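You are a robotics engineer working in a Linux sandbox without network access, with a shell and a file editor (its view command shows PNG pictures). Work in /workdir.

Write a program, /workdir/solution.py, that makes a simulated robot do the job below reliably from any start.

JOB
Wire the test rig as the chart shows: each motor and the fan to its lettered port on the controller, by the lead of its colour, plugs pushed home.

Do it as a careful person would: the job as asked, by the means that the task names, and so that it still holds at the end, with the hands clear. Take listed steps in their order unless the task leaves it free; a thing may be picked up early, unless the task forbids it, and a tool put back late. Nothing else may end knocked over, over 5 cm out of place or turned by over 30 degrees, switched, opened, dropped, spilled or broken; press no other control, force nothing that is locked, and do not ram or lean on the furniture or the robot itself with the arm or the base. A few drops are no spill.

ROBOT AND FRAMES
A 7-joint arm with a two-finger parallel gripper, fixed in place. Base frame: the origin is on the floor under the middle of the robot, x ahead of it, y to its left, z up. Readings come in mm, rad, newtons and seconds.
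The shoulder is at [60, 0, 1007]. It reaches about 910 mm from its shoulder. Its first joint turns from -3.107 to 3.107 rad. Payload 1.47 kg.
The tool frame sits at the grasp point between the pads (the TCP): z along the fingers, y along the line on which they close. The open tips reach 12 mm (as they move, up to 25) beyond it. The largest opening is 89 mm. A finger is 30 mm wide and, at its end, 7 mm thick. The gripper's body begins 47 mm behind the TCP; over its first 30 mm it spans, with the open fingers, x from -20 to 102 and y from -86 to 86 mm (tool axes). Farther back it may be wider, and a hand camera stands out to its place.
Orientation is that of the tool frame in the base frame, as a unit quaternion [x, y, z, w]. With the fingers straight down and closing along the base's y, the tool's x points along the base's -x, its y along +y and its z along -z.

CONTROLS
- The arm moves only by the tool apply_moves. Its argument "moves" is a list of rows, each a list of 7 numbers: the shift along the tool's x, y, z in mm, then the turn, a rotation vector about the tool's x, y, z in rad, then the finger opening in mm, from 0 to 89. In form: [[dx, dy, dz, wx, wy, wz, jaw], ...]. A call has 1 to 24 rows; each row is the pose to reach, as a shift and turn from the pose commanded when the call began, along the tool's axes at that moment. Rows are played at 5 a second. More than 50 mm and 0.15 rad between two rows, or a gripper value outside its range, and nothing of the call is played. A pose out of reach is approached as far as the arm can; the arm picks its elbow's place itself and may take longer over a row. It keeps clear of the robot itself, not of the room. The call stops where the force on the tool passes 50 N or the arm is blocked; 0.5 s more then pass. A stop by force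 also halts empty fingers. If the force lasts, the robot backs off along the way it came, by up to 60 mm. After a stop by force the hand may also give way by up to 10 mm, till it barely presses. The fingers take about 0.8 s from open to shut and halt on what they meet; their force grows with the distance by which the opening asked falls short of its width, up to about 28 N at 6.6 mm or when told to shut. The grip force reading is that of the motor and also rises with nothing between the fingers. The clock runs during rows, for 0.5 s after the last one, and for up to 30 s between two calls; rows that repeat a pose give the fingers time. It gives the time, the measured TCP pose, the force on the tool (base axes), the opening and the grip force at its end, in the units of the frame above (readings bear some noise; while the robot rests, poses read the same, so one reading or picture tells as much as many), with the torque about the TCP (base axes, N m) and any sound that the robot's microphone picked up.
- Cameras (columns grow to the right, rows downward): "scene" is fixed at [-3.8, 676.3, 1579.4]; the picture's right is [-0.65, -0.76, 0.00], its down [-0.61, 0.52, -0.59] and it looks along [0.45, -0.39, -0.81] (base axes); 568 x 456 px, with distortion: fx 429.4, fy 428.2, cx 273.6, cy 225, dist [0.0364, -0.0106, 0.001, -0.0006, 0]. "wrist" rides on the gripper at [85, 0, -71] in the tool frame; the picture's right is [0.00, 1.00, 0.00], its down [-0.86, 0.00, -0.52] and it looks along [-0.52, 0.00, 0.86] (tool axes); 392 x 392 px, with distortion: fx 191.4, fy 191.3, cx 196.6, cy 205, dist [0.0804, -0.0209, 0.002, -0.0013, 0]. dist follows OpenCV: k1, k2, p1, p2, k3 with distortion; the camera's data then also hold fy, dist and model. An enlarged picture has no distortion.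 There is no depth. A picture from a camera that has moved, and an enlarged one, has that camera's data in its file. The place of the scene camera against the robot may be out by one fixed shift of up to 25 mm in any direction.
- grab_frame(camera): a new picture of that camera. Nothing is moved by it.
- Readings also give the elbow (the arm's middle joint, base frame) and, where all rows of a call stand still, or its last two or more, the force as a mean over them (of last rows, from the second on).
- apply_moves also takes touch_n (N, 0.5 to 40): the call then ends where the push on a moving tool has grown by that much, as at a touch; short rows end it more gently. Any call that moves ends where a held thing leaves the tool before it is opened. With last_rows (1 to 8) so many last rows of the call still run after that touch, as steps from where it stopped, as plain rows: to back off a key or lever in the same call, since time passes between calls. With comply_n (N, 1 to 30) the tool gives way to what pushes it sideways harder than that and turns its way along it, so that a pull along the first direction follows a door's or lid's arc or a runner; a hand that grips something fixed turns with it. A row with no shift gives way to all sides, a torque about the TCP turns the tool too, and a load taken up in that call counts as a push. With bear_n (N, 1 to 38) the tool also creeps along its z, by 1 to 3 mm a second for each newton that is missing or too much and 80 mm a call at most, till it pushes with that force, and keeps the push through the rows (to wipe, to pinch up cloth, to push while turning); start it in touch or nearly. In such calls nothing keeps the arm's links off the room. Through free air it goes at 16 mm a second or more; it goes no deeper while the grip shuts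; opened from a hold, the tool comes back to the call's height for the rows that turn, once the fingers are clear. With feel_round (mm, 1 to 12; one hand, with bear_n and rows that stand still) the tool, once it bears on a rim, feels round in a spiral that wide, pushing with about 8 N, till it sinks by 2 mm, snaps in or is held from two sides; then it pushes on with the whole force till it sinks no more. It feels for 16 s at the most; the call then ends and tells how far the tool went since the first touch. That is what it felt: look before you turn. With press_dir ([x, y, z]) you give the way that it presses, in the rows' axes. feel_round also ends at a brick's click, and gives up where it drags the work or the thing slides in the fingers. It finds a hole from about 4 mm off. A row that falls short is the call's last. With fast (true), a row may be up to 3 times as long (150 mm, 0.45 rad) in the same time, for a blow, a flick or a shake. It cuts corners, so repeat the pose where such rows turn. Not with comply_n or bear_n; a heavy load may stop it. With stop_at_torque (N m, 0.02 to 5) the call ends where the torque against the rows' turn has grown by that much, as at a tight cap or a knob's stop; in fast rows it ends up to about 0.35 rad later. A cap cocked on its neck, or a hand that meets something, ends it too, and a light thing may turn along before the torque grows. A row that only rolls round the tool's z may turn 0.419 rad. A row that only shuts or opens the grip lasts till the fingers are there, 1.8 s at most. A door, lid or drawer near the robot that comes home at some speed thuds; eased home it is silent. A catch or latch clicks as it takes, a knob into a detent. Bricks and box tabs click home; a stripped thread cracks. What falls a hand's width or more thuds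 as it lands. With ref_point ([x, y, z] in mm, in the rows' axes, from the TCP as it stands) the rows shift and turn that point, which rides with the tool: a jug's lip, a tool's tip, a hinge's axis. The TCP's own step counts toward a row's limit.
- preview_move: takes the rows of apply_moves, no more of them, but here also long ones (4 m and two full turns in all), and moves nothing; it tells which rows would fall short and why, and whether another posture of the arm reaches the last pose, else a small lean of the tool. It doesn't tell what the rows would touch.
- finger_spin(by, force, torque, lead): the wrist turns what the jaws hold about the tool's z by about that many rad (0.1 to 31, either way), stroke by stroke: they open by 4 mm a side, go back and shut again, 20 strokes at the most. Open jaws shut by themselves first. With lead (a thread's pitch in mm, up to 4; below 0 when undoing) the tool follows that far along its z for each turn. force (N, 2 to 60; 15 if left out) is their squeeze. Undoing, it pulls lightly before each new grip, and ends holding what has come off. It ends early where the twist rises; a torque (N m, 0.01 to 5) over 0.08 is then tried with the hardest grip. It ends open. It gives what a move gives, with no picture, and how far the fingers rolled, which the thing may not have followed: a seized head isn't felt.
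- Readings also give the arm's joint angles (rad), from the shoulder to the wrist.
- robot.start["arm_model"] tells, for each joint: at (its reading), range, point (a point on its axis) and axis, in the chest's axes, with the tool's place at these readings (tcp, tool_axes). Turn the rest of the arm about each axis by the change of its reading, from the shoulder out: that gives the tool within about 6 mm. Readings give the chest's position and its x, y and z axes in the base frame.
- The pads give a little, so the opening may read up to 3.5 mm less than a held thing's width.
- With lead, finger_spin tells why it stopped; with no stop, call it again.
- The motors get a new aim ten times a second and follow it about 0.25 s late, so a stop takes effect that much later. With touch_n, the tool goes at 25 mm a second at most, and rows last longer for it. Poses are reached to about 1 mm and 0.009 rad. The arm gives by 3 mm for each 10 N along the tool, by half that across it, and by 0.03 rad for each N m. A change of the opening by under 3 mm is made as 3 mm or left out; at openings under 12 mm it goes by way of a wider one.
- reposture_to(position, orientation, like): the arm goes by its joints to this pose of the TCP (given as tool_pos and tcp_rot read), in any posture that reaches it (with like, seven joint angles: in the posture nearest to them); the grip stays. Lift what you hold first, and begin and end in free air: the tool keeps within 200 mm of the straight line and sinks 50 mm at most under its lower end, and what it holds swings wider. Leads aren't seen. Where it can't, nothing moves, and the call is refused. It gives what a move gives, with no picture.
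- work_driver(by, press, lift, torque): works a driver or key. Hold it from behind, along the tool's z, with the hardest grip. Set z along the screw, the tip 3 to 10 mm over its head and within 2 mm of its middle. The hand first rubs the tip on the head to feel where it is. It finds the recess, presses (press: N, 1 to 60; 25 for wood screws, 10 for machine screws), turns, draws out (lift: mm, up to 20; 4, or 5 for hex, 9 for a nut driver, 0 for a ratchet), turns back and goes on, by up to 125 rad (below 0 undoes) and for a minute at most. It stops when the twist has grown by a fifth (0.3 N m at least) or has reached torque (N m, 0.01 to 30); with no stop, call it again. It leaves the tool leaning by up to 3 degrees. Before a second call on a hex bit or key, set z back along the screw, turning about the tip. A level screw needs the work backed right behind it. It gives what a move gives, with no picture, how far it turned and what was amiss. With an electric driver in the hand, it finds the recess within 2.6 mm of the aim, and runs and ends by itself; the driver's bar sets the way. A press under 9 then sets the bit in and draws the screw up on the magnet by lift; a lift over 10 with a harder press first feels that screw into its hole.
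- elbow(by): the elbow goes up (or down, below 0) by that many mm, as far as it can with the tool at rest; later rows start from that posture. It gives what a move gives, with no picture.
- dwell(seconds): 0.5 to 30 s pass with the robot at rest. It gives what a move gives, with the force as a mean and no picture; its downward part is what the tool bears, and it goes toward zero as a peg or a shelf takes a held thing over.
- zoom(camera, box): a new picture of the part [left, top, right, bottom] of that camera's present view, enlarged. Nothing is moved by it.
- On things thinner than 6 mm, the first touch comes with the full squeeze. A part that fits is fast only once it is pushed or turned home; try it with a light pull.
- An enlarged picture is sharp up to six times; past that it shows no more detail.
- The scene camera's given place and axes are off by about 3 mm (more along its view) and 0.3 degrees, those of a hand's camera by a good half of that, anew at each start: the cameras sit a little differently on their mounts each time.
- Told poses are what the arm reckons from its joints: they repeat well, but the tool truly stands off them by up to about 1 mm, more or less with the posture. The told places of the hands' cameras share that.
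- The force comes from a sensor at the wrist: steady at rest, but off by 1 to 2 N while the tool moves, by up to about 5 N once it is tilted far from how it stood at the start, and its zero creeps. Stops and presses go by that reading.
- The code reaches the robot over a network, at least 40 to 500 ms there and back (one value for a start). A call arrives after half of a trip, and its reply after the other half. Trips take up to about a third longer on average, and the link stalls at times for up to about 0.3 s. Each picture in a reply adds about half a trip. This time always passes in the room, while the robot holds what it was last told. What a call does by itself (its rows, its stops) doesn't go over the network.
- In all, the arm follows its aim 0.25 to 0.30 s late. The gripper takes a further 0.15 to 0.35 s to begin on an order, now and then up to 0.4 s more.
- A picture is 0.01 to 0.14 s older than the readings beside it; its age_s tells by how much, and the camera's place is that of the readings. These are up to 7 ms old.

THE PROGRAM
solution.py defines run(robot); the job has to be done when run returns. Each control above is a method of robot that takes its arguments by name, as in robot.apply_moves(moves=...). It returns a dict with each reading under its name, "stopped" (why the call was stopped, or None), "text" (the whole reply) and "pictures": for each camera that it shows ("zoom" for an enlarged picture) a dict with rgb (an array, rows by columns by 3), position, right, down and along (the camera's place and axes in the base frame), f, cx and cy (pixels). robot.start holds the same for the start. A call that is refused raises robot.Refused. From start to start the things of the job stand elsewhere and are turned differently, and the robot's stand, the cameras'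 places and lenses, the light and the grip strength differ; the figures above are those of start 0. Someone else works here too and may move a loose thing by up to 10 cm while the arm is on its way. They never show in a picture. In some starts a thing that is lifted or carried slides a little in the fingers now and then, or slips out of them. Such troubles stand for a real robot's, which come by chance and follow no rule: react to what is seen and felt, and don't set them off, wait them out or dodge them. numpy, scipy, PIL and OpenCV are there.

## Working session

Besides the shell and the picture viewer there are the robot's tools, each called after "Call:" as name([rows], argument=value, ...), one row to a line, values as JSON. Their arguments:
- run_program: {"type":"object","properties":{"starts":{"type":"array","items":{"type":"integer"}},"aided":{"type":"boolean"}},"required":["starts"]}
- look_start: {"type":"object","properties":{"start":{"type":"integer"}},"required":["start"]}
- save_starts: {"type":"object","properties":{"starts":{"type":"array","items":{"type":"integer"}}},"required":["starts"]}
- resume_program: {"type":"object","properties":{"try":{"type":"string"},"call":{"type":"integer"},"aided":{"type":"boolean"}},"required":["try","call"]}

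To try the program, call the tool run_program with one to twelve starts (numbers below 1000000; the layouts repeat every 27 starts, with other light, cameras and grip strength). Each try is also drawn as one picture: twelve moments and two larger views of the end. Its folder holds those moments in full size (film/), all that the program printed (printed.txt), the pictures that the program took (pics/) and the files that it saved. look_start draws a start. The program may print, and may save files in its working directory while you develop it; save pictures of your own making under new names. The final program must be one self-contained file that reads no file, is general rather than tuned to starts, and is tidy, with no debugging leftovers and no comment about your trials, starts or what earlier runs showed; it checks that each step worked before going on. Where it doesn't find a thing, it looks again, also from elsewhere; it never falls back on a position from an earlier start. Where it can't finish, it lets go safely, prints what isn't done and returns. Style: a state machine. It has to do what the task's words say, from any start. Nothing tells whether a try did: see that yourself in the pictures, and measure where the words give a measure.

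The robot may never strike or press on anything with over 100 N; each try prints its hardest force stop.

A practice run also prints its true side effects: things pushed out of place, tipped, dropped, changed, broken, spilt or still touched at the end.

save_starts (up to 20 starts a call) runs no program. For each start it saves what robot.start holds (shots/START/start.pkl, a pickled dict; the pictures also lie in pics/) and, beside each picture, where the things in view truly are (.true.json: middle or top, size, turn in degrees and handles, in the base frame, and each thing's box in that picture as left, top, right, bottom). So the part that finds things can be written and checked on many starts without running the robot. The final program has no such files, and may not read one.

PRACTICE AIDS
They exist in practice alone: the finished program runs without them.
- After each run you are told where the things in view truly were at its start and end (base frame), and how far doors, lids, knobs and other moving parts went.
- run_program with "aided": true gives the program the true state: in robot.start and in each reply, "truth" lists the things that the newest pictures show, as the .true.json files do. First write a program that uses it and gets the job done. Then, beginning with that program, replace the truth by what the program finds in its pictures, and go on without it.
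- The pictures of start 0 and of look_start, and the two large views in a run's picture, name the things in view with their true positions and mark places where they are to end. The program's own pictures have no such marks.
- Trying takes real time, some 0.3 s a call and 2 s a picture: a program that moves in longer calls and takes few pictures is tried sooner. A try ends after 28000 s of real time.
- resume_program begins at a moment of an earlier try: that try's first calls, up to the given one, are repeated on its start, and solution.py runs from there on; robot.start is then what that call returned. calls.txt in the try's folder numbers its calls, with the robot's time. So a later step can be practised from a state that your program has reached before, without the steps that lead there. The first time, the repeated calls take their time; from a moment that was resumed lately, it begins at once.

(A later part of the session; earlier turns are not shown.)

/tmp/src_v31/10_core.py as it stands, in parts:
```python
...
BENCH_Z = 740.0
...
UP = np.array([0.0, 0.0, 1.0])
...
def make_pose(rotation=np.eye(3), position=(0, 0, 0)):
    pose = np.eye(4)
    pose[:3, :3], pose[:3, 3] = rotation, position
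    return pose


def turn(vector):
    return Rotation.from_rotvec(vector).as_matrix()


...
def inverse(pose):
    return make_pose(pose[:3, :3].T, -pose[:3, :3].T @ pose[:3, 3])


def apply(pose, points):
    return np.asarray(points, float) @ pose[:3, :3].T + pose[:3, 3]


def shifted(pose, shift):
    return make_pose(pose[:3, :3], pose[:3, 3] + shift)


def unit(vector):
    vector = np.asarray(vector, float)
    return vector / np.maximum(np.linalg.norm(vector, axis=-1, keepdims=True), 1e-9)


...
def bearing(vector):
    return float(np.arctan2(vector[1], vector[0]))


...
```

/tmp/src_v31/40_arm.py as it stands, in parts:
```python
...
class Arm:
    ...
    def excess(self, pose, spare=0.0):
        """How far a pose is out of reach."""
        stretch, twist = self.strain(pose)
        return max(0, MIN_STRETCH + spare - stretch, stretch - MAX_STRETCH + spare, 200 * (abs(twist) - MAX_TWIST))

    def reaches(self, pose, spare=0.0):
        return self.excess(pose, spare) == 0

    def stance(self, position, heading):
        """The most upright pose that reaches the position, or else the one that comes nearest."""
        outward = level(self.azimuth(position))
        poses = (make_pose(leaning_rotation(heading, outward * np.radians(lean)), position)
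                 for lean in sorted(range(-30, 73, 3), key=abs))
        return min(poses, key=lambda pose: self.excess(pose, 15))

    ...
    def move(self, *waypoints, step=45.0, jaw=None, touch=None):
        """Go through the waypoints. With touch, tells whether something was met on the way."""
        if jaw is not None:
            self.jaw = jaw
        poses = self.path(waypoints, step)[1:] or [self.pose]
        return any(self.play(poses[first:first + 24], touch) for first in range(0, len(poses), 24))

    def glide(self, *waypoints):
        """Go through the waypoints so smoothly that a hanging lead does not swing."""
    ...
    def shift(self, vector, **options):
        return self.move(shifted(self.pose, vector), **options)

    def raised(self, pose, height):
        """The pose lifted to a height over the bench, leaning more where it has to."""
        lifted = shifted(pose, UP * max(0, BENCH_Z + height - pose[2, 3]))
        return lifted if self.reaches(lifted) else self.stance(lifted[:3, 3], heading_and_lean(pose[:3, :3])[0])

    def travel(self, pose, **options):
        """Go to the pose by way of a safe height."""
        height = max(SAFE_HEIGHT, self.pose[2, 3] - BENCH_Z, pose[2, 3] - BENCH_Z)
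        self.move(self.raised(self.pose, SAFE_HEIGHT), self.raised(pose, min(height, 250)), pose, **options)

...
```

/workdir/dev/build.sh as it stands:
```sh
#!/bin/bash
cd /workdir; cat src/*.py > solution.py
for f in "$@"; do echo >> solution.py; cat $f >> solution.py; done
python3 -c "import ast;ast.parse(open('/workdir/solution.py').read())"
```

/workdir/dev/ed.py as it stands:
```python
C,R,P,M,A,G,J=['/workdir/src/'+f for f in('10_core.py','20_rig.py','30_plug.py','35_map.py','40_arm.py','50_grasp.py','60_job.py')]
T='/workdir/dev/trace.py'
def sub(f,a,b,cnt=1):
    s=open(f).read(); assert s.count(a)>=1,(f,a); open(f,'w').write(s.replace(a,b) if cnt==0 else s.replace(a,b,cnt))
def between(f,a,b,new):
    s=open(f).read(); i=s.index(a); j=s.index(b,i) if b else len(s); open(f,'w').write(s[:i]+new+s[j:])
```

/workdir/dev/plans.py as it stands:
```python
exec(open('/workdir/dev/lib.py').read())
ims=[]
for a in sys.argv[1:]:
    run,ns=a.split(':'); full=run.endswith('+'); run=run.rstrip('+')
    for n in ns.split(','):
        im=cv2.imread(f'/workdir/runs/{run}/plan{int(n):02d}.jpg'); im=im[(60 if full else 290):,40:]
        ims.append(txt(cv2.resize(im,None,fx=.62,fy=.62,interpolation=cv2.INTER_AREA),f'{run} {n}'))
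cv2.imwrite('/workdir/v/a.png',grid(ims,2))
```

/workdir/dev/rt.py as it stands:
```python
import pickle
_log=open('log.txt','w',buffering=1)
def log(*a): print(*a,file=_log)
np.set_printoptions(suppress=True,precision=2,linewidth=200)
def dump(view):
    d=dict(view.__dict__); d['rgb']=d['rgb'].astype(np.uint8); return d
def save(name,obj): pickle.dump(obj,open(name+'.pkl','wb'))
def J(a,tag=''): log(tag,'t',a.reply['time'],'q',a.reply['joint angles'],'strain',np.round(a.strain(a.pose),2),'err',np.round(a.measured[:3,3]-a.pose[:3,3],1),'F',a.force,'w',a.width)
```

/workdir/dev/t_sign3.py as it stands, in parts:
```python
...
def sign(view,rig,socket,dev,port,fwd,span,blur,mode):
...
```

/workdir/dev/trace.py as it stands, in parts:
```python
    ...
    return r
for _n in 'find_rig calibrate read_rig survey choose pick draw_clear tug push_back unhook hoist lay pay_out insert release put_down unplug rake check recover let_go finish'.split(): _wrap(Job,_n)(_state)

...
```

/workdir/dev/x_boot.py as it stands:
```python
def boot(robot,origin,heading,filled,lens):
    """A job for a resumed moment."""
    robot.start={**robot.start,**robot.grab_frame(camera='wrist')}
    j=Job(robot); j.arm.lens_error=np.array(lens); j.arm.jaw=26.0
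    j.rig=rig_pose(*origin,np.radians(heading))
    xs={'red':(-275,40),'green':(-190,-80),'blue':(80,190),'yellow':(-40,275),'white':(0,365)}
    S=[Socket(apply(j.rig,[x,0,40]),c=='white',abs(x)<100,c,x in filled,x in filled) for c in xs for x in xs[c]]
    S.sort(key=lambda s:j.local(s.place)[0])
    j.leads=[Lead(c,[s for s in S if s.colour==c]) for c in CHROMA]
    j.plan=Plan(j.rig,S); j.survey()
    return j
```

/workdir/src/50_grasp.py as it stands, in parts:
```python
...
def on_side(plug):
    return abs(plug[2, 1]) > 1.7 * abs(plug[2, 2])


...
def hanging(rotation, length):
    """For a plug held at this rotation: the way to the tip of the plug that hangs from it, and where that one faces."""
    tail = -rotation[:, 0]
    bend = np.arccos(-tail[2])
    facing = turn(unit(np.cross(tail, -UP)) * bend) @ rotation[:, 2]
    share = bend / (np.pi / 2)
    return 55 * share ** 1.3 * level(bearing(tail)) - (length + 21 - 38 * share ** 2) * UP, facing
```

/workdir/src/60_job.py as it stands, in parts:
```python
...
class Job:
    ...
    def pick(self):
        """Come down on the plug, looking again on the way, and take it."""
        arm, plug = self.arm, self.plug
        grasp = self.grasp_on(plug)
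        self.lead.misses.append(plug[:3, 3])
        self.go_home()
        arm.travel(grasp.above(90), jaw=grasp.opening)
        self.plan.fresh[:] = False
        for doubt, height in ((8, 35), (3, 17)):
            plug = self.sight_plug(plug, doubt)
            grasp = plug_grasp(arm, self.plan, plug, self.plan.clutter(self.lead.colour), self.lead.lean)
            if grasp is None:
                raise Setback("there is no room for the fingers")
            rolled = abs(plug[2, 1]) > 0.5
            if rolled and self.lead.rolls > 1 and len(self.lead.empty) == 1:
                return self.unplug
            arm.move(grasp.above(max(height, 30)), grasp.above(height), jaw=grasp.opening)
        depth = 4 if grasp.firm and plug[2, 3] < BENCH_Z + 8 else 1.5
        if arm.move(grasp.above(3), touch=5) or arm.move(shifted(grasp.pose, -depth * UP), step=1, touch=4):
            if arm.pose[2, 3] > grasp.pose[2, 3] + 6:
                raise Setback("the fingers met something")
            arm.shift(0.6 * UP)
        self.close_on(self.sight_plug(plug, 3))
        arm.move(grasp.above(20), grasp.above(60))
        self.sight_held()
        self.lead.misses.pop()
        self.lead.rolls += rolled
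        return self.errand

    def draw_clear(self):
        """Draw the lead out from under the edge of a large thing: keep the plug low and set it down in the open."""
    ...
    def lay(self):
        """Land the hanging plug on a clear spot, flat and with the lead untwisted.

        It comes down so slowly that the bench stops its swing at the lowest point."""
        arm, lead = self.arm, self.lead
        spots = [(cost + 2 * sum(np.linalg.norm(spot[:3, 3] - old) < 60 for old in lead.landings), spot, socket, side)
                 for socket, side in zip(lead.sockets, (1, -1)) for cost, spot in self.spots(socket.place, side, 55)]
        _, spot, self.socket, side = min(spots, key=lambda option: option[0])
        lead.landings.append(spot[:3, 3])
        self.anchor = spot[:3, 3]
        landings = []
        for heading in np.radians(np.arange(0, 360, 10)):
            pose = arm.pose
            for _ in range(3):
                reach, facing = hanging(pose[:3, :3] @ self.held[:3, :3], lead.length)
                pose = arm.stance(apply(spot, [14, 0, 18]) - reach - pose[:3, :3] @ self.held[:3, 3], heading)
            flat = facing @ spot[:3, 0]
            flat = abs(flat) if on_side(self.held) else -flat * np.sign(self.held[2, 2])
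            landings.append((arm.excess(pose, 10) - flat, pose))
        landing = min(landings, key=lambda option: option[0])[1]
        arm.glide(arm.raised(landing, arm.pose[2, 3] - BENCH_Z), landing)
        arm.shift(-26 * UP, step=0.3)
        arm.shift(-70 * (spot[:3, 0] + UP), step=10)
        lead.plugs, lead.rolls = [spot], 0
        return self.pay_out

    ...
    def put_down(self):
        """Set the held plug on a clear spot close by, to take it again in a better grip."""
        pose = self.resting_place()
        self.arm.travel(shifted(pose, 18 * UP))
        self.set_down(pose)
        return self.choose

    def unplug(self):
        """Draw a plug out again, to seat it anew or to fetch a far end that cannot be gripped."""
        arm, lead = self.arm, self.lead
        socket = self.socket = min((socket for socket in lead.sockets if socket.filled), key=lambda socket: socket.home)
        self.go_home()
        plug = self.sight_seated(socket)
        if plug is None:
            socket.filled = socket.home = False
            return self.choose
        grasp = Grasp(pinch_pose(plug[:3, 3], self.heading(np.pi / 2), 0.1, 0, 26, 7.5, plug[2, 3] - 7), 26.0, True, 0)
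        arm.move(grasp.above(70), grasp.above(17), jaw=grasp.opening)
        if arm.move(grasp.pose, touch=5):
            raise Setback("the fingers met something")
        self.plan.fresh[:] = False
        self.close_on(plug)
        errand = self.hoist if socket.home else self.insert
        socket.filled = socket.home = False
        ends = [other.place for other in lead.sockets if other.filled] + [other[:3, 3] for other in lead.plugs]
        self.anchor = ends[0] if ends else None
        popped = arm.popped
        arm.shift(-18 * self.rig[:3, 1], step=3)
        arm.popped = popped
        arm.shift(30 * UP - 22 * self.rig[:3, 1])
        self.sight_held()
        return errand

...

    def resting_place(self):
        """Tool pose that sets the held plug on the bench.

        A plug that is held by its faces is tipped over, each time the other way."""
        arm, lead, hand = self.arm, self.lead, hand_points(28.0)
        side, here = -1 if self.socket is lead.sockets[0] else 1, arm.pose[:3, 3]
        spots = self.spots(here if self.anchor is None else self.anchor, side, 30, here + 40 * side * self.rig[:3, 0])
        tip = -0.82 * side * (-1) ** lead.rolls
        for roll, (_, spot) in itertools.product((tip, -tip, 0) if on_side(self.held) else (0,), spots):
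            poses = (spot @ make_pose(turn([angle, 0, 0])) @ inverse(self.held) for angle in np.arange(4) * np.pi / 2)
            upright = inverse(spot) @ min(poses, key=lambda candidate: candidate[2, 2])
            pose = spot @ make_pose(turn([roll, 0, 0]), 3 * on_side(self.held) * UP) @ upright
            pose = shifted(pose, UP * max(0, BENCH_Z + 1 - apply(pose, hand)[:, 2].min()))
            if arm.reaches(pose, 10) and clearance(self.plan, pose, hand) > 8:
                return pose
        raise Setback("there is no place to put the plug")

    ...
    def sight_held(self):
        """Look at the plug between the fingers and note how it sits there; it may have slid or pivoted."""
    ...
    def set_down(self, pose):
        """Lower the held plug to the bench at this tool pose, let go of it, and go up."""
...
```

```bash
cd /workdir; r=$(ls runs | tail -1); cut -c1-150 runs/$r/log.txt | awk '/pull/{printf "%s:%s ",$2,$3; next}{print}'; python3 dev/plans.py $r:$(ls runs/$r | grep plan | sed 's/plan0*\([0-9]\+\).jpg/\1/' | paste -sd,)
```

```text
294 SURVEY 
309 CHOOSE blue
   plan01 blue ['(8.0 -108.0 6.0 h-162 u0 r0)'] take (8.0 -108.0 6.0 h-162 u0 r0) cost 0.5 firm to 80 
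312 PICK blue
   fit000 look 1.00 (8.1 -106.6 7.7 h-160 u0 r90) moved [-0.5 -1.3  1.7] intool [  3.5   0.6 109.1] pitch 4.2 roll -85.8
   fit001 look 1.00 (8.5 -106.6 7.5 h-160 u0 r90) moved [-0.3 -0.2 -0.2] intool [ 7.3 -0.5 53.5] pitch 3.7 roll -86.3
   fit002 look 1.00 (8.5 -106.8 7.9 h-160 u0 r90) moved [ 0.1  0.4 -0.1] intool [ 9.4  0.1 19. ] pitch 3.9 roll -86.1
   width 12.0 tool (18.7 -103.3 26.1 h-160 u4 r180)
   fit003 held 0.96 (8.8 -105.5 67.8 h-161 u1 r90) moved [-0.1 -0.5  0.4] intool [ 9.2  0.4 19.5] pitch 3.3 roll -86.7
-72:0.1 -70:0.0 -68:-0.2 -66:0.1 -64:-0.2 -62:-0.1 -60:0.0 -58:-0.4 -56:-0.2 -54:-0.2 -52:-0.1 -50:-0.6 -48:-0.6 -46:-1.0 -44:-0.9 -42:-1.6 -40:-1.7 -38:-1.9 -36:-2.1 -34:-2.3 -32:-2.3 -30:-2.5    fit004 held 1.00 (-69.5 -98.5 60.4 h-166 u0 r90) moved [-0.2 -0.2  0. ] intool [ 9.   0.5 19.7] pitch 3.3 roll -86.7
352 PUT_DOWN blue
361 CHOOSE blue
   plan02 blue ['(-26.0 -104.0 6.0 h168 u0 r0)'] take (-26.0 -104.0 6.0 h168 u0 r0) cost 0.7 firm to 80 
364 PICK blue
   fit005 look 0.94 (-25.3 -103.3 7.5 h165 u0 r90) moved [-0.5 -0.8  1.5] intool [  5.    0.9 109.2] pitch 3.9 roll -86.1
   fit006 look 0.99 (-24.8 -103.7 7.2 h165 u-0 r90) moved [-0.7 -0.3 -0.2] intool [ 7.5 -0.2 53.6] pitch 4.2 roll -85.8
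   fit007 look 0.92 (-25.5 -103.7 7.8 h165 u1 r90) moved [ 0.7  0.6 -0.2] intool [10.3  0.6 19.4] pitch -174.5 roll -84.5
   width 12.0 tool (-36.6 -100.1 26.4 h-15 u4 r180)
   fit008 held 0.82 (-24.2 -105.6 67.0 h163 u2 r89) moved [-0.4 -0.6 -0.8] intool [10.7  0.8 20. ] pitch -174.2 roll -84.2
-72:0.1 -70:0.2 -68:-0.2 -66:-0.4 -64:0.2 -62:-0.0 -60:-0.3 -58:-0.2 -56:-0.2 -54:0.0 -52:-0.3 -50:-0.5 -48:-0.5 -46:-0.1 -44:-0.2 -42:-0.4 -40:-1.0 -38:-0.8 -36:-0.9 -34:-1.5 -32:-2.0 -30:-2.4 -28:-2.9    fit009 held 0.85 (-69.0 -88.7 59.9 h169 u2 r88) moved [ 0.3 -0.2  0.2] intool [10.4  0.6 20.2] pitch -173.8 roll -83.7
410 PUT_DOWN blue
420 CHOOSE blue
   plan03 blue ['(36.0 -94.0 6.0 h138 u0 r0)'] take (36.0 -94.0 6.0 h138 u0 r0) cost 0.8 firm to 80 
424 PICK blue
   fit010 look 0.98 (36.4 -94.5 6.8 h137 u0 r91) moved [-0.7  0.1  0.8] intool [  3.8   0.1 109.3] pitch 4.0 roll -85.9
   fit011 look 0.95 (37.2 -93.9 7.7 h137 u-0 r91) moved [-0.1  0.8  0.9] intool [ 6.   0.3 54.4] pitch 4.1 roll -85.8
   fit012 look 0.93 (36.9 -93.5 8.1 h137 u1 r90) moved [0.4 0.4 0.1] intool [ 9.1  0.2 18.7] pitch 3.3 roll -86.7
   width 12.0 tool (44.3 -100.8 26.1 h137 u4 r180)
   fit013 held 0.92 (38.7 -95.1 68.7 h137 u1 r90) moved [-0.  -0.2  0.3] intool [ 9.1  0.3 18.8] pitch 3.3 roll -86.7
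-72:-0.1 -70:-0.1 -68:-0.2 -66:-0.3 -64:-0.3 -62:0.2 -60:-0.1 -58:-0.1 -56:-0.0 -54:-0.3 -52:-0.2 -50:-0.3 -48:-0.6 -46:-0.6 -44:-0.6 -42:-0.5 -40:-1.0 -38:-1.5 -36:-1.7 -34:-1.7 -32:-2.5 -30:-2.8    fit014 held 0.93 (-65.9 -80.9 59.2 h144 u1 r90) moved [ 0. -0.  0.] intool [ 9.1  0.4 18.8] pitch 3.3 roll -86.7
461 PUT_DOWN blue
472 CHOOSE blue
   plan04 blue ['(-46.0 -140.0 6.0 h150 u0 r0)'] take (-46.0 -140.0 6.0 h150 u0 r0) cost 1.4 firm to 80 
```

View /workdir/v/a.png

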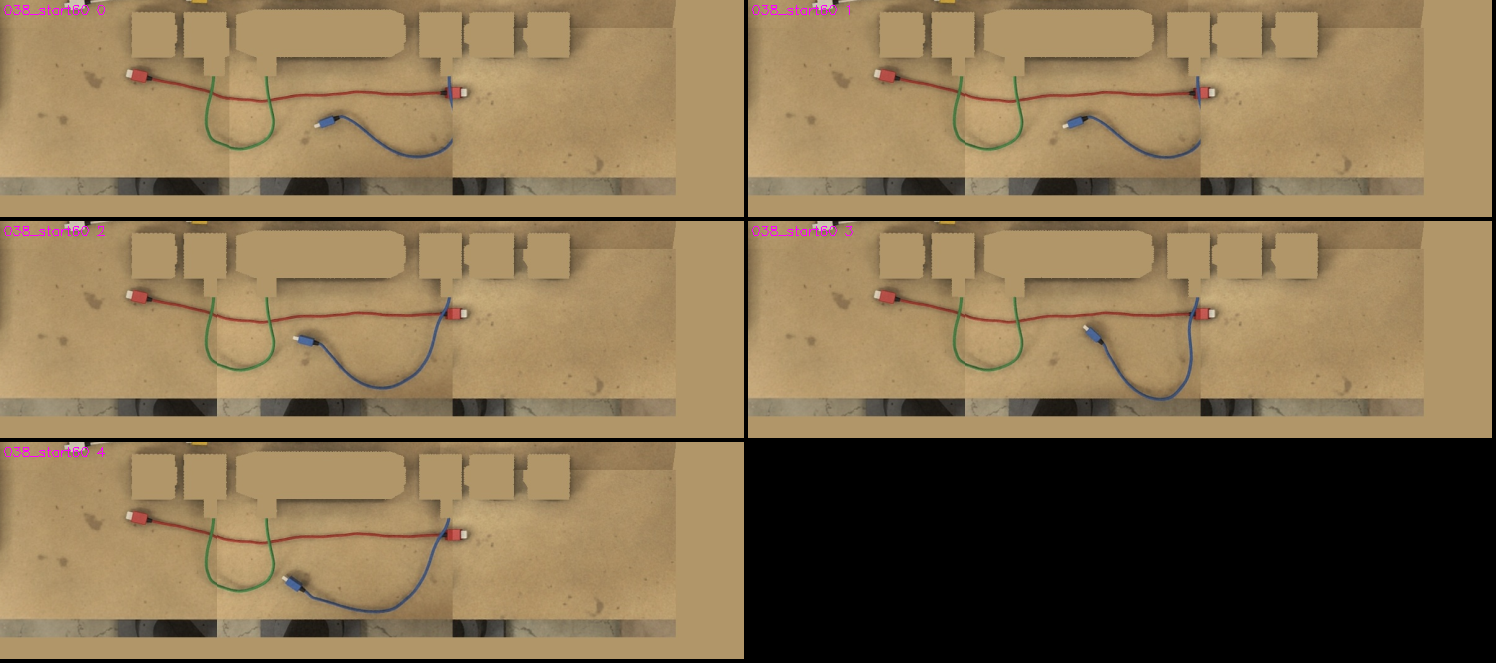

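```bash
cd /workdir; cat > /tmp/e.py <<'E'
exec(open('dev/ed.py').read())
between(J,'''        landings = []
        for heading in np.radians(np.arange(0, 360, 10)):''','''        arm.shift(-26 * UP, step=0.3)''','''        arm.glide(arm.raised(self.landing(spot, 18), arm.pose[2, 3] - BENCH_Z))
        try:
            self.sight_held()
            height = 18
        except Setback:
            height = 55
        arm.glide(self.landing(spot, height))
''')
sub(J,'''        It comes down so slowly that the bench stops its swing at the lowest point."""''','''        It comes down so slowly that the bench stops its swing at the lowest point. Pushing it onto the
        bench would kink the lead, so it stays higher if it is not clear how the upper plug is held."""''')
sub(J,'''    def resting_place(self):''','''    def landing(self, spot, height):
        """Tool pose at which the far plug hangs this high over the spot, turned so that it will fall flat."""
        arm, options = self.arm, []
        for heading in np.radians(np.arange(0, 360, 10)):
            pose = arm.pose
            for _ in range(3):
                reach, facing = hanging(pose[:3, :3] @ self.held[:3, :3], self.lead.length)
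                pose = arm.stance(apply(spot, [14, 0, height]) - reach - pose[:3, :3] @ self.held[:3, 3], heading)
            flat = facing @ spot[:3, 0]
            flat = abs(flat) if on_side(self.held) else -flat * np.sign(self.held[2, 2])
            options.append((arm.excess(pose, 10) - flat, pose))
        return min(options, key=lambda option: option[0])[1]

    def flexing(self, side):
        """Tool poses that hold the lead nearly taut toward one side, bent either way behind the plug, and that way."""
        plug, way = self.arm.pose @ self.held, self.rig[:3, :3] @ unit([side, -0.2, 0])
        boot = self.anchor + self.rig[:3, :3] @ [0, -33, 20] + way * (self.lead.length - 70)
        spins = (turn(UP * (bearing(way) + bend - bearing(plug[:3, 0]))) @ plug[:3, :3] for bend in (0.7, -0.7))
        return [make_pose(spin, boot + 20 * spin[:, 0]) @ inverse(self.held) for spin in spins], way

    def resting_place(self):''')
sub(J,'''    def unplug(self):''','''    def straighten(self):
        """Take out a kink that keeps the plug on its side: flex the lead under a light pull on the seated end."""
        arm, start = self.arm, self.arm.pose
        for side in (-1, 1) if self.socket is self.lead.sockets[0] else (1, -1):
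            poses, way = self.flexing(side)
            if all(arm.reaches(shifted(pose, 42 * way), 10) for pose in poses):
                for pose in poses:
                    arm.move(pose, step=25)
                    arm.shift(42 * way, step=2, touch=4)
                    arm.move(pose)
                arm.move(start, step=25)
                break
        return self.put_down

    def unplug(self):''')
sub(J,'''        self.lead.rolls += rolled
        return self.errand
''','''        self.lead.rolls += rolled
        stubborn = on_side(self.held) and self.lead.rolls > 1 and len(self.lead.empty) == 1
        return self.straighten if stubborn else self.errand
''')
sub(J,'''        self.arm.travel(shifted(pose, 18 * UP))
        self.set_down(pose)
        return self.choose
''','''        if on_side(self.held):
            self.lead.misses.append(apply(pose, self.held[:3, 3]))
        self.arm.travel(shifted(pose, 18 * UP))
        self.set_down(pose)
        return self.choose
''')
s=open('dev/trace.py').read().replace("put_down unplug","put_down straighten unplug"); open('dev/trace.py','w').write(s)
E
python3 /tmp/e.py; grep -n -A28 "def lay" src/60_job.py
cat > dev/x_kink.py <<'E'
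def run(robot):
    j=boot(robot,(272.5,-392.5),-45,(-190,-80,190),[-1.29,.39,.73]); arm=j.arm
    for l in j.leads:
        if l.colour!='blue': l.rounds=99
    state=j.choose
    while state:
        try: state=state()
        except Setback:
            j.setbacks+=1; state=j.let_go if state in (j.recover,j.put_down) else j.recover
E
dev/build.sh dev/rt.py dev/trace.py dev/x_boot.py dev/x_kink.py
```

```text
282:    def lay(self):
283-        """Land the hanging plug on a clear spot, flat and with the lead untwisted.
284-
285-        It comes down so slowly that the bench stops its swing at the lowest point. Pushing it onto the
286-        bench would kink the lead, so it stays higher if it is not clear how the upper plug is held."""
287-        arm, lead = self.arm, self.lead
288-        spots = [(cost + 2 * sum(np.linalg.norm(spot[:3, 3] - old) < 60 for old in lead.landings), spot, socket, side)
289-                 for socket, side in zip(lead.sockets, (1, -1)) for cost, spot in self.spots(socket.place, side, 55)]
290-        _, spot, self.socket, side = min(spots, key=lambda option: option[0])
291-        lead.landings.append(spot[:3, 3])
292-        self.anchor = spot[:3, 3]
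293-        arm.glide(arm.raised(self.landing(spot, 18), arm.pose[2, 3] - BENCH_Z))
294-        try:
295-            self.sight_held()
296-            height = 18
297-        except Setback:
298-            height = 55
299-        arm.glide(self.landing(spot, height))
300-        arm.shift(-26 * UP, step=0.3)
301-        arm.shift(-70 * (spot[:3, 0] + UP), step=10)
302-        lead.plugs, lead.rolls = [spot], 0
303-        return self.pay_out
304-
305-    def pay_out(self):
306-        """Lay the lead along the front of the rig, its tail turned so that the slack falls away from the devices."""
307-        arm, side = self.arm, 1 if self.socket is self.lead.sockets[0] else -1
308-        end = apply(self.rig, [self.local(self.socket.place)[0] - 20 * side, FRONT_LANE - 20, SAFE_HEIGHT])
309-        heading = heading_and_lean(arm.pose[:3, :3])[0]
310-        turned = wrap(self.heading(np.pi / 2 + 0.6 * side) - bearing(tool_rotation(heading) @ self.held[:3, 0]))
```

Call:
resume_program(try="032_start60", call=208)

```text
start 60: the program ran to its end; ended at 604 s after 179 calls; force stops 0; side effects: none; picture: runs/039_start60/film.png
truly, at the start (base frame, mm): red lead middle [259.0, -318.0, 742.0]; red plug middle [458.0, -159.0, 746.0], turned -58.0 degrees; red plug middle [79.0, -500.0, 746.0], turned 136.0 degrees; green lead middle [349.0, -191.0, 743.0]; green plug middle [490.0, -79.0, 746.0], turned -52.0 degrees; green plug middle [209.0, -302.0, 746.0], turned 128.0 degrees; blue lead middle [72.0, -457.0, 743.0]; blue plug middle [228.0, -369.0, 746.0], turned -63.0 degrees; blue plug middle [-81.0, -549.0, 746.0], turned 120.0 degrees; yellow lead middle [326.0, -517.0, 743.0]; yellow plug middle [479.0, -317.0, 746.0], turned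 -46.0 degrees; yellow plug middle [185.0, -727.0, 746.0], turned 142.0 degrees; white lead middle [435.0, -393.0, 742.0]; white plug middle [610.0, -171.0, 746.0], turned -37.0 degrees; white plug middle [250.0, -606.0, 746.0], turned 137.0 degrees; wiring chart middle [561.0, -626.0, 873.0], turned -129.0 degrees
truly, at the end (base frame, mm): red lead middle [258.0, -318.0, 743.0]; red plug middle [458.0, -159.0, 746.0], turned -58.0 degrees; red plug middle [78.0, -500.0, 746.0], turned 136.0 degrees; green lead middle [295.0, -225.0, 764.0]; green plug middle [398.0, -249.0, 780.0], turned -135.0 degrees; green plug middle [320.0, -327.0, 780.0], turned -135.0 degrees; blue lead middle [102.0, -425.0, 759.0]; blue plug middle [207.0, -441.0, 780.0], turned -135.0 degrees; blue plug middle [129.0, -518.0, 780.0], turned -135.0 degrees; yellow lead middle [326.0, -517.0, 743.0]; yellow plug middle [479.0, -317.0, 746.0], turned -46.0 degrees; yellow plug middle [185.0, -727.0, 746.0], turned 142.0 degrees; white lead middle [435.0, -393.0, 742.0]; white plug middle [610.0, -171.0, 746.0], turned -37.0 degrees; white plug middle [250.0, -606.0, 746.0], turned 137.0 degrees
Not done: the red lead, the yellow lead, the white lead
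```

```bash
cd /workdir; r=$(ls runs | tail -1); cut -c1-150 runs/$r/log.txt | grep -v "look\|seat"; python3 dev/plans.py $r:$(ls runs/$r | grep plan | sed 's/plan0*\([0-9]\+\).jpg/\1/' | paste -sd,)
```

```text
294 SURVEY 
310 CHOOSE 
   plan01 blue ['(8.0 -108.0 6.0 h-162 u0 r0)'] take (8.0 -108.0 6.0 h-162 u0 r0) cost 1.6 firm to 80 
310 PICK blue
   width 12.0 tool (18.6 -102.8 25.9 h-161 u4 r-180)
   fit003 held 1.00 (9.9 -105.8 69.0 h-160 u2 r91) moved [-0.3  0.   0.5] intool [ 9.2  0.5 18.8] pitch 2.6 roll -87.3
330 INSERT blue
330 PUT_DOWN blue
339 CHOOSE blue
   plan02 blue ['(16.0 -88.0 6.0 h180 u0 r0)'] take (16.0 -88.0 6.0 h180 u0 r0) cost 6.5 firm to 80 
342 PICK blue
   width 12.0 tool (30.5 -87.5 28.2 h178 u16 r-180)
   fit007 held 0.68 (23.5 -87.2 67.8 h178 u17 r90) moved [-1.   0.3  0.6] intool [ 7.1  0.6 22.9] pitch -0.9 roll -89.1
   SETBACK Setback('the plug does not show between the fingers') 
360 RECOVER blue
360 PUT_DOWN blue
370 CHOOSE blue
   plan03 blue ['(-50.0 -82.0 6.0 h-162 u0 r0)'] take (-50.0 -82.0 6.0 h-162 u0 r0) cost 5.3 firm to 80 
373 PICK blue
   width 12.5 tool (-35.1 -75.8 31.2 h-159 u17 r180)
   fit011 held 1.00 (-44.8 -78.7 70.7 h-159 u14 r89) moved [0.2 0.1 0.8] intool [ 8.7  0.8 24.6] pitch 2.9 roll -86.7
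406 STRAIGHTEN blue
426 PUT_DOWN blue
435 CHOOSE blue
   plan04 blue ['(-66.0 -170.0 6.0 h-132 u0 r0)'] take (-66.0 -170.0 6.0 h-132 u0 r0) cost 2.6 firm to 80 
439 PICK blue
447 UNPLUG blue
   width 17.9 tool (189.1 -24.9 59.1 h90 u6 r-180)
   !! 461.7 None ['heard: pop']
   fit014 held 0.93 (189.4 -53.6 69.4 h90 u1 r-1) moved [ 0.5 -0.7 -0.7] intool [ 9.3  0.7 21.2] pitch 4.9 roll 0.9
462 HOIST blue
471 LAY blue
   fit015 held 0.99 (274.9 -105.5 396.7 h-176 u-5 r-1) moved [-0.2  0.  -0.2] intool [ 9.   0.7 21.4] pitch 5.1 roll 0.5
   spot (320.0 -100.0 6.0 h-0 u0 r0)
511 PAY_OUT blue
514 INSERT blue
   fit016 held 0.98 (79.1 -52.9 68.8 h91 u-3 r1) moved [ 0.2  0.1 -0.9] intool [ 9.2  0.5 22.3] pitch 8.0 roll -0.2
   PUSH HIT True blue socket [80. -0. 40.] aim 0.5  err [ 0.7  0.9 -0. ] F [-0. -8. -0.] [(4, 6.7), (8, 5.9), (9, 4.2), (12, 3.6), (8, -0.9), 't6']
522 RELEASE blue
528 CHOOSE blue
   plan05 blue ['(310.0 -136.0 6.0 h24 u0 r0)'] take (310.0 -136.0 6.0 h24 u0 r0) cost 1.4 firm to 190 
534 PICK blue
   width 19.5 tool (299.4 -126.1 31.8 h27 u1 r150)
   fit021 held 0.87 (309.3 -126.0 68.4 h26 u-0 r-45) moved [ 0.2 -1.1 -0.3] intool [ 8.6  1.1 24.7] pitch 1.1 roll 15.1
552 INSERT blue
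552 PUT_DOWN blue
   !! 555.7 stopped in row 14: the held thing left the tool; the commanded pose is now the measured one []
   SETBACK Setback('stopped in row 14: the held thing left the tool; the commanded pose is now the measured one') 
556 LET_GO blue
559 CHOOSE blue
   plan06 blue ['(358.0 -98.0 6.0 h18 u0 r0)'] take (358.0 -98.0 6.0 h18 u0 r0) cost 0.4 firm to 190 
562 PICK blue
   width 17.9 tool (352.4 -100.9 26.3 h21 u-4 r180)
   fit025 held 0.94 (358.3 -98.4 67.6 h22 u-8 r-0) moved [-0.2 -0.3 -0.2] intool [ 7.6  0.3 18.9] pitch 3.2 roll -0.0
579 INSERT blue
   fit026 held 0.97 (190.7 -52.5 68.2 h90 u-0 r0) moved [ 0. -0.  0.] intool [ 7.6  0.3 18.8] pitch 3.3 roll -0.1
   PUSH HIT True blue socket [190.   0.  40.] aim 0.5  err [ 0.7  0.3 -0.3] F [ -2. -12.   2.] [(5, 7.0), (7, 6.0), (9, 4.4), (12, 4.1), (8, 2.8), (12
590 RELEASE blue
595 CHOOSE blue
   plan07 blue ['(358.0 -98.0 6.0 h18 u0 r0)']
595 CHECK blue
602 FINISH white
```

View /workdir/v/a.png

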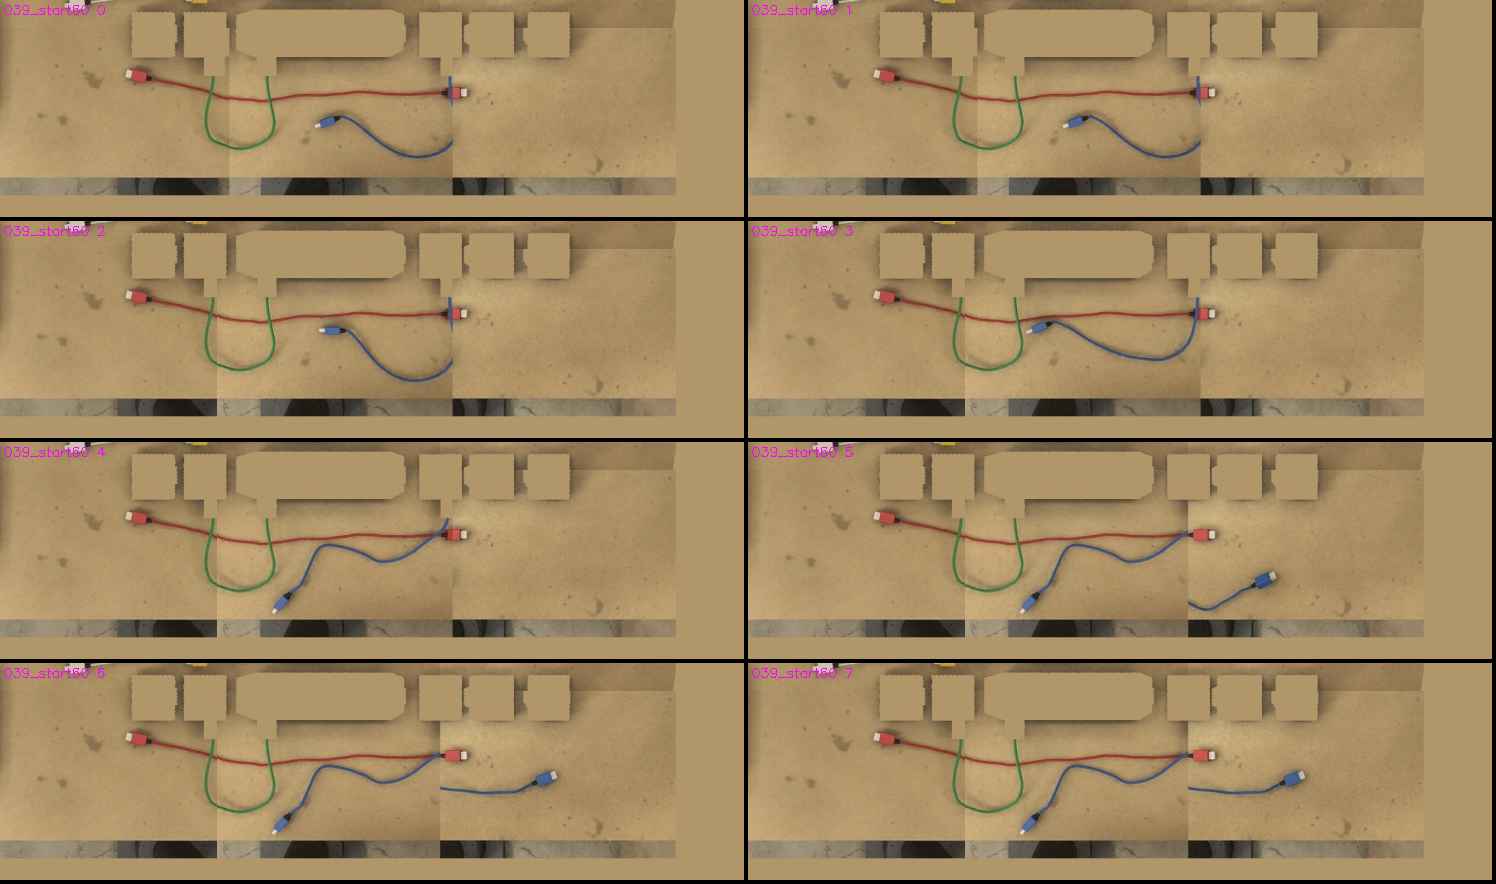

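```bash
cd /workdir; ls runs | tail -3; grep -n "straighten\|def landing\|def flexing" src/60_job.py dev/trace.py | cut -c1-160; grep -n "look" runs/039_start60/log.txt | cut -c1-150
```

```text
037_start60
038_start60
039_start60
src/60_job.py:199:        return self.straighten if stubborn else self.errand
src/60_job.py:346:    def straighten(self):
src/60_job.py:509:    def landing(self, spot, height):
src/60_job.py:522:    def flexing(self, side):
dev/trace.py:82:for _n in 'find_rig calibrate read_rig survey choose pick draw_clear tug push_back unhook hoist lay pay_out insert release put_down straighten u
5:   fit000 look 1.00 (8.0 -107.0 7.4 h-160 u0 r90) moved [-0.3 -0.9  1.4] intool [  5.4   0.7 110.1] pitch 4.0 roll -86.0
6:   fit001 look 1.00 (8.4 -106.4 7.5 h-160 u0 r90) moved [-0.5  0.1  0.4] intool [ 7.7  0.8 54.1] pitch 3.9 roll -86.1
7:   fit002 look 1.00 (8.4 -106.4 7.8 h-160 u1 r90) moved [-0.1  0.3  0.1] intool [ 9.5  0.  18.8] pitch 3.5 roll -86.5
15:   fit004 look 1.00 (16.4 -86.3 7.9 h178 u0 r90) moved [-0.4 -1.7  1.9] intool [  3.8   1.9 109. ] pitch 4.0 roll -86.0
16:   fit005 look 0.96 (16.5 -86.6 7.5 h178 u-0 r90) moved [-0.1 -0.4 -0.3] intool [ 4.9 -0.7 58.3] pitch 15.9 roll -74.1
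17:   fit006 look 0.99 (16.3 -86.4 7.9 h178 u0 r90) moved [0.2 0.4 0.2] intool [ 8.   0.6 23.5] pitch 16.1 roll -73.9
26:   fit008 look 0.65 (-48.4 -80.8 9.7 h-159 u-10 r85) moved [-1.9 -0.7  3.7] intool [ -6.9  -5.1 110.3] pitch 21.5 roll -68.5
27:   fit009 look 0.96 (-49.7 -81.4 9.8 h-159 u13 r82) moved [ 1.5  0.3 -0.1] intool [ 4.2  3.2 58.6] pitch -153.6 roll -63.4
28:   fit010 look 0.96 (-49.1 -81.9 10.0 h-159 u12 r90) moved [-0.4  0.4 -0.6] intool [ 8.5 -0.6 24.7] pitch 4.1 roll -85.9
36:   fit012 look 0.96 (-64.0 -168.2 8.4 h-131 u-3 r92) moved [-2.6  0.3  2.4] intool [  1.6  -0.7 107.9] pitch 7.0 roll -82.7
55:   fit018 look 0.99 (312.5 -133.1 9.7 h26 u-3 r-53) moved [3.4 1.6 3.7] intool [  6.8  -1.2 107.6] pitch 7.1 roll 51.9
56:   fit019 look 0.99 (313.1 -134.2 10.5 h26 u-3 r-52) moved [ 0.1 -1.4 -0.5] intool [ 8.8 -6.4 58.3] pitch 3.5 roll 21.9
57:   fit020 look 0.94 (313.0 -134.2 10.9 h26 u-3 r-51) moved [-0.2 -0.2  0.2] intool [ 8.3  1.  24.8] pitch 3.0 roll 21.5
68:   fit022 look 1.00 (357.8 -98.2 6.5 h21 u-8 r-0) moved [-0.3 -0.2  0.5] intool [ -2.    1.4 111.8] pitch 16.3 roll -0.5
69:   fit023 look 0.98 (357.7 -98.5 6.1 h21 u-8 r-0) moved [-0.1 -0.2 -0.5] intool [ 9.3  1.7 54.8] pitch 3.9 roll 0.6
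70:   fit024 look 1.00 (358.3 -98.3 7.1 h21 u-8 r-0) moved [0.4 0.  1.1] intool [ 7.9 -0.4 18.7] pitch 3.3 roll 0.1
```

```bash
cd /workdir; dev/build.sh dev/rt.py dev/trace.py; cp -r src /tmp/src_v40
```

```text
(no output)
```

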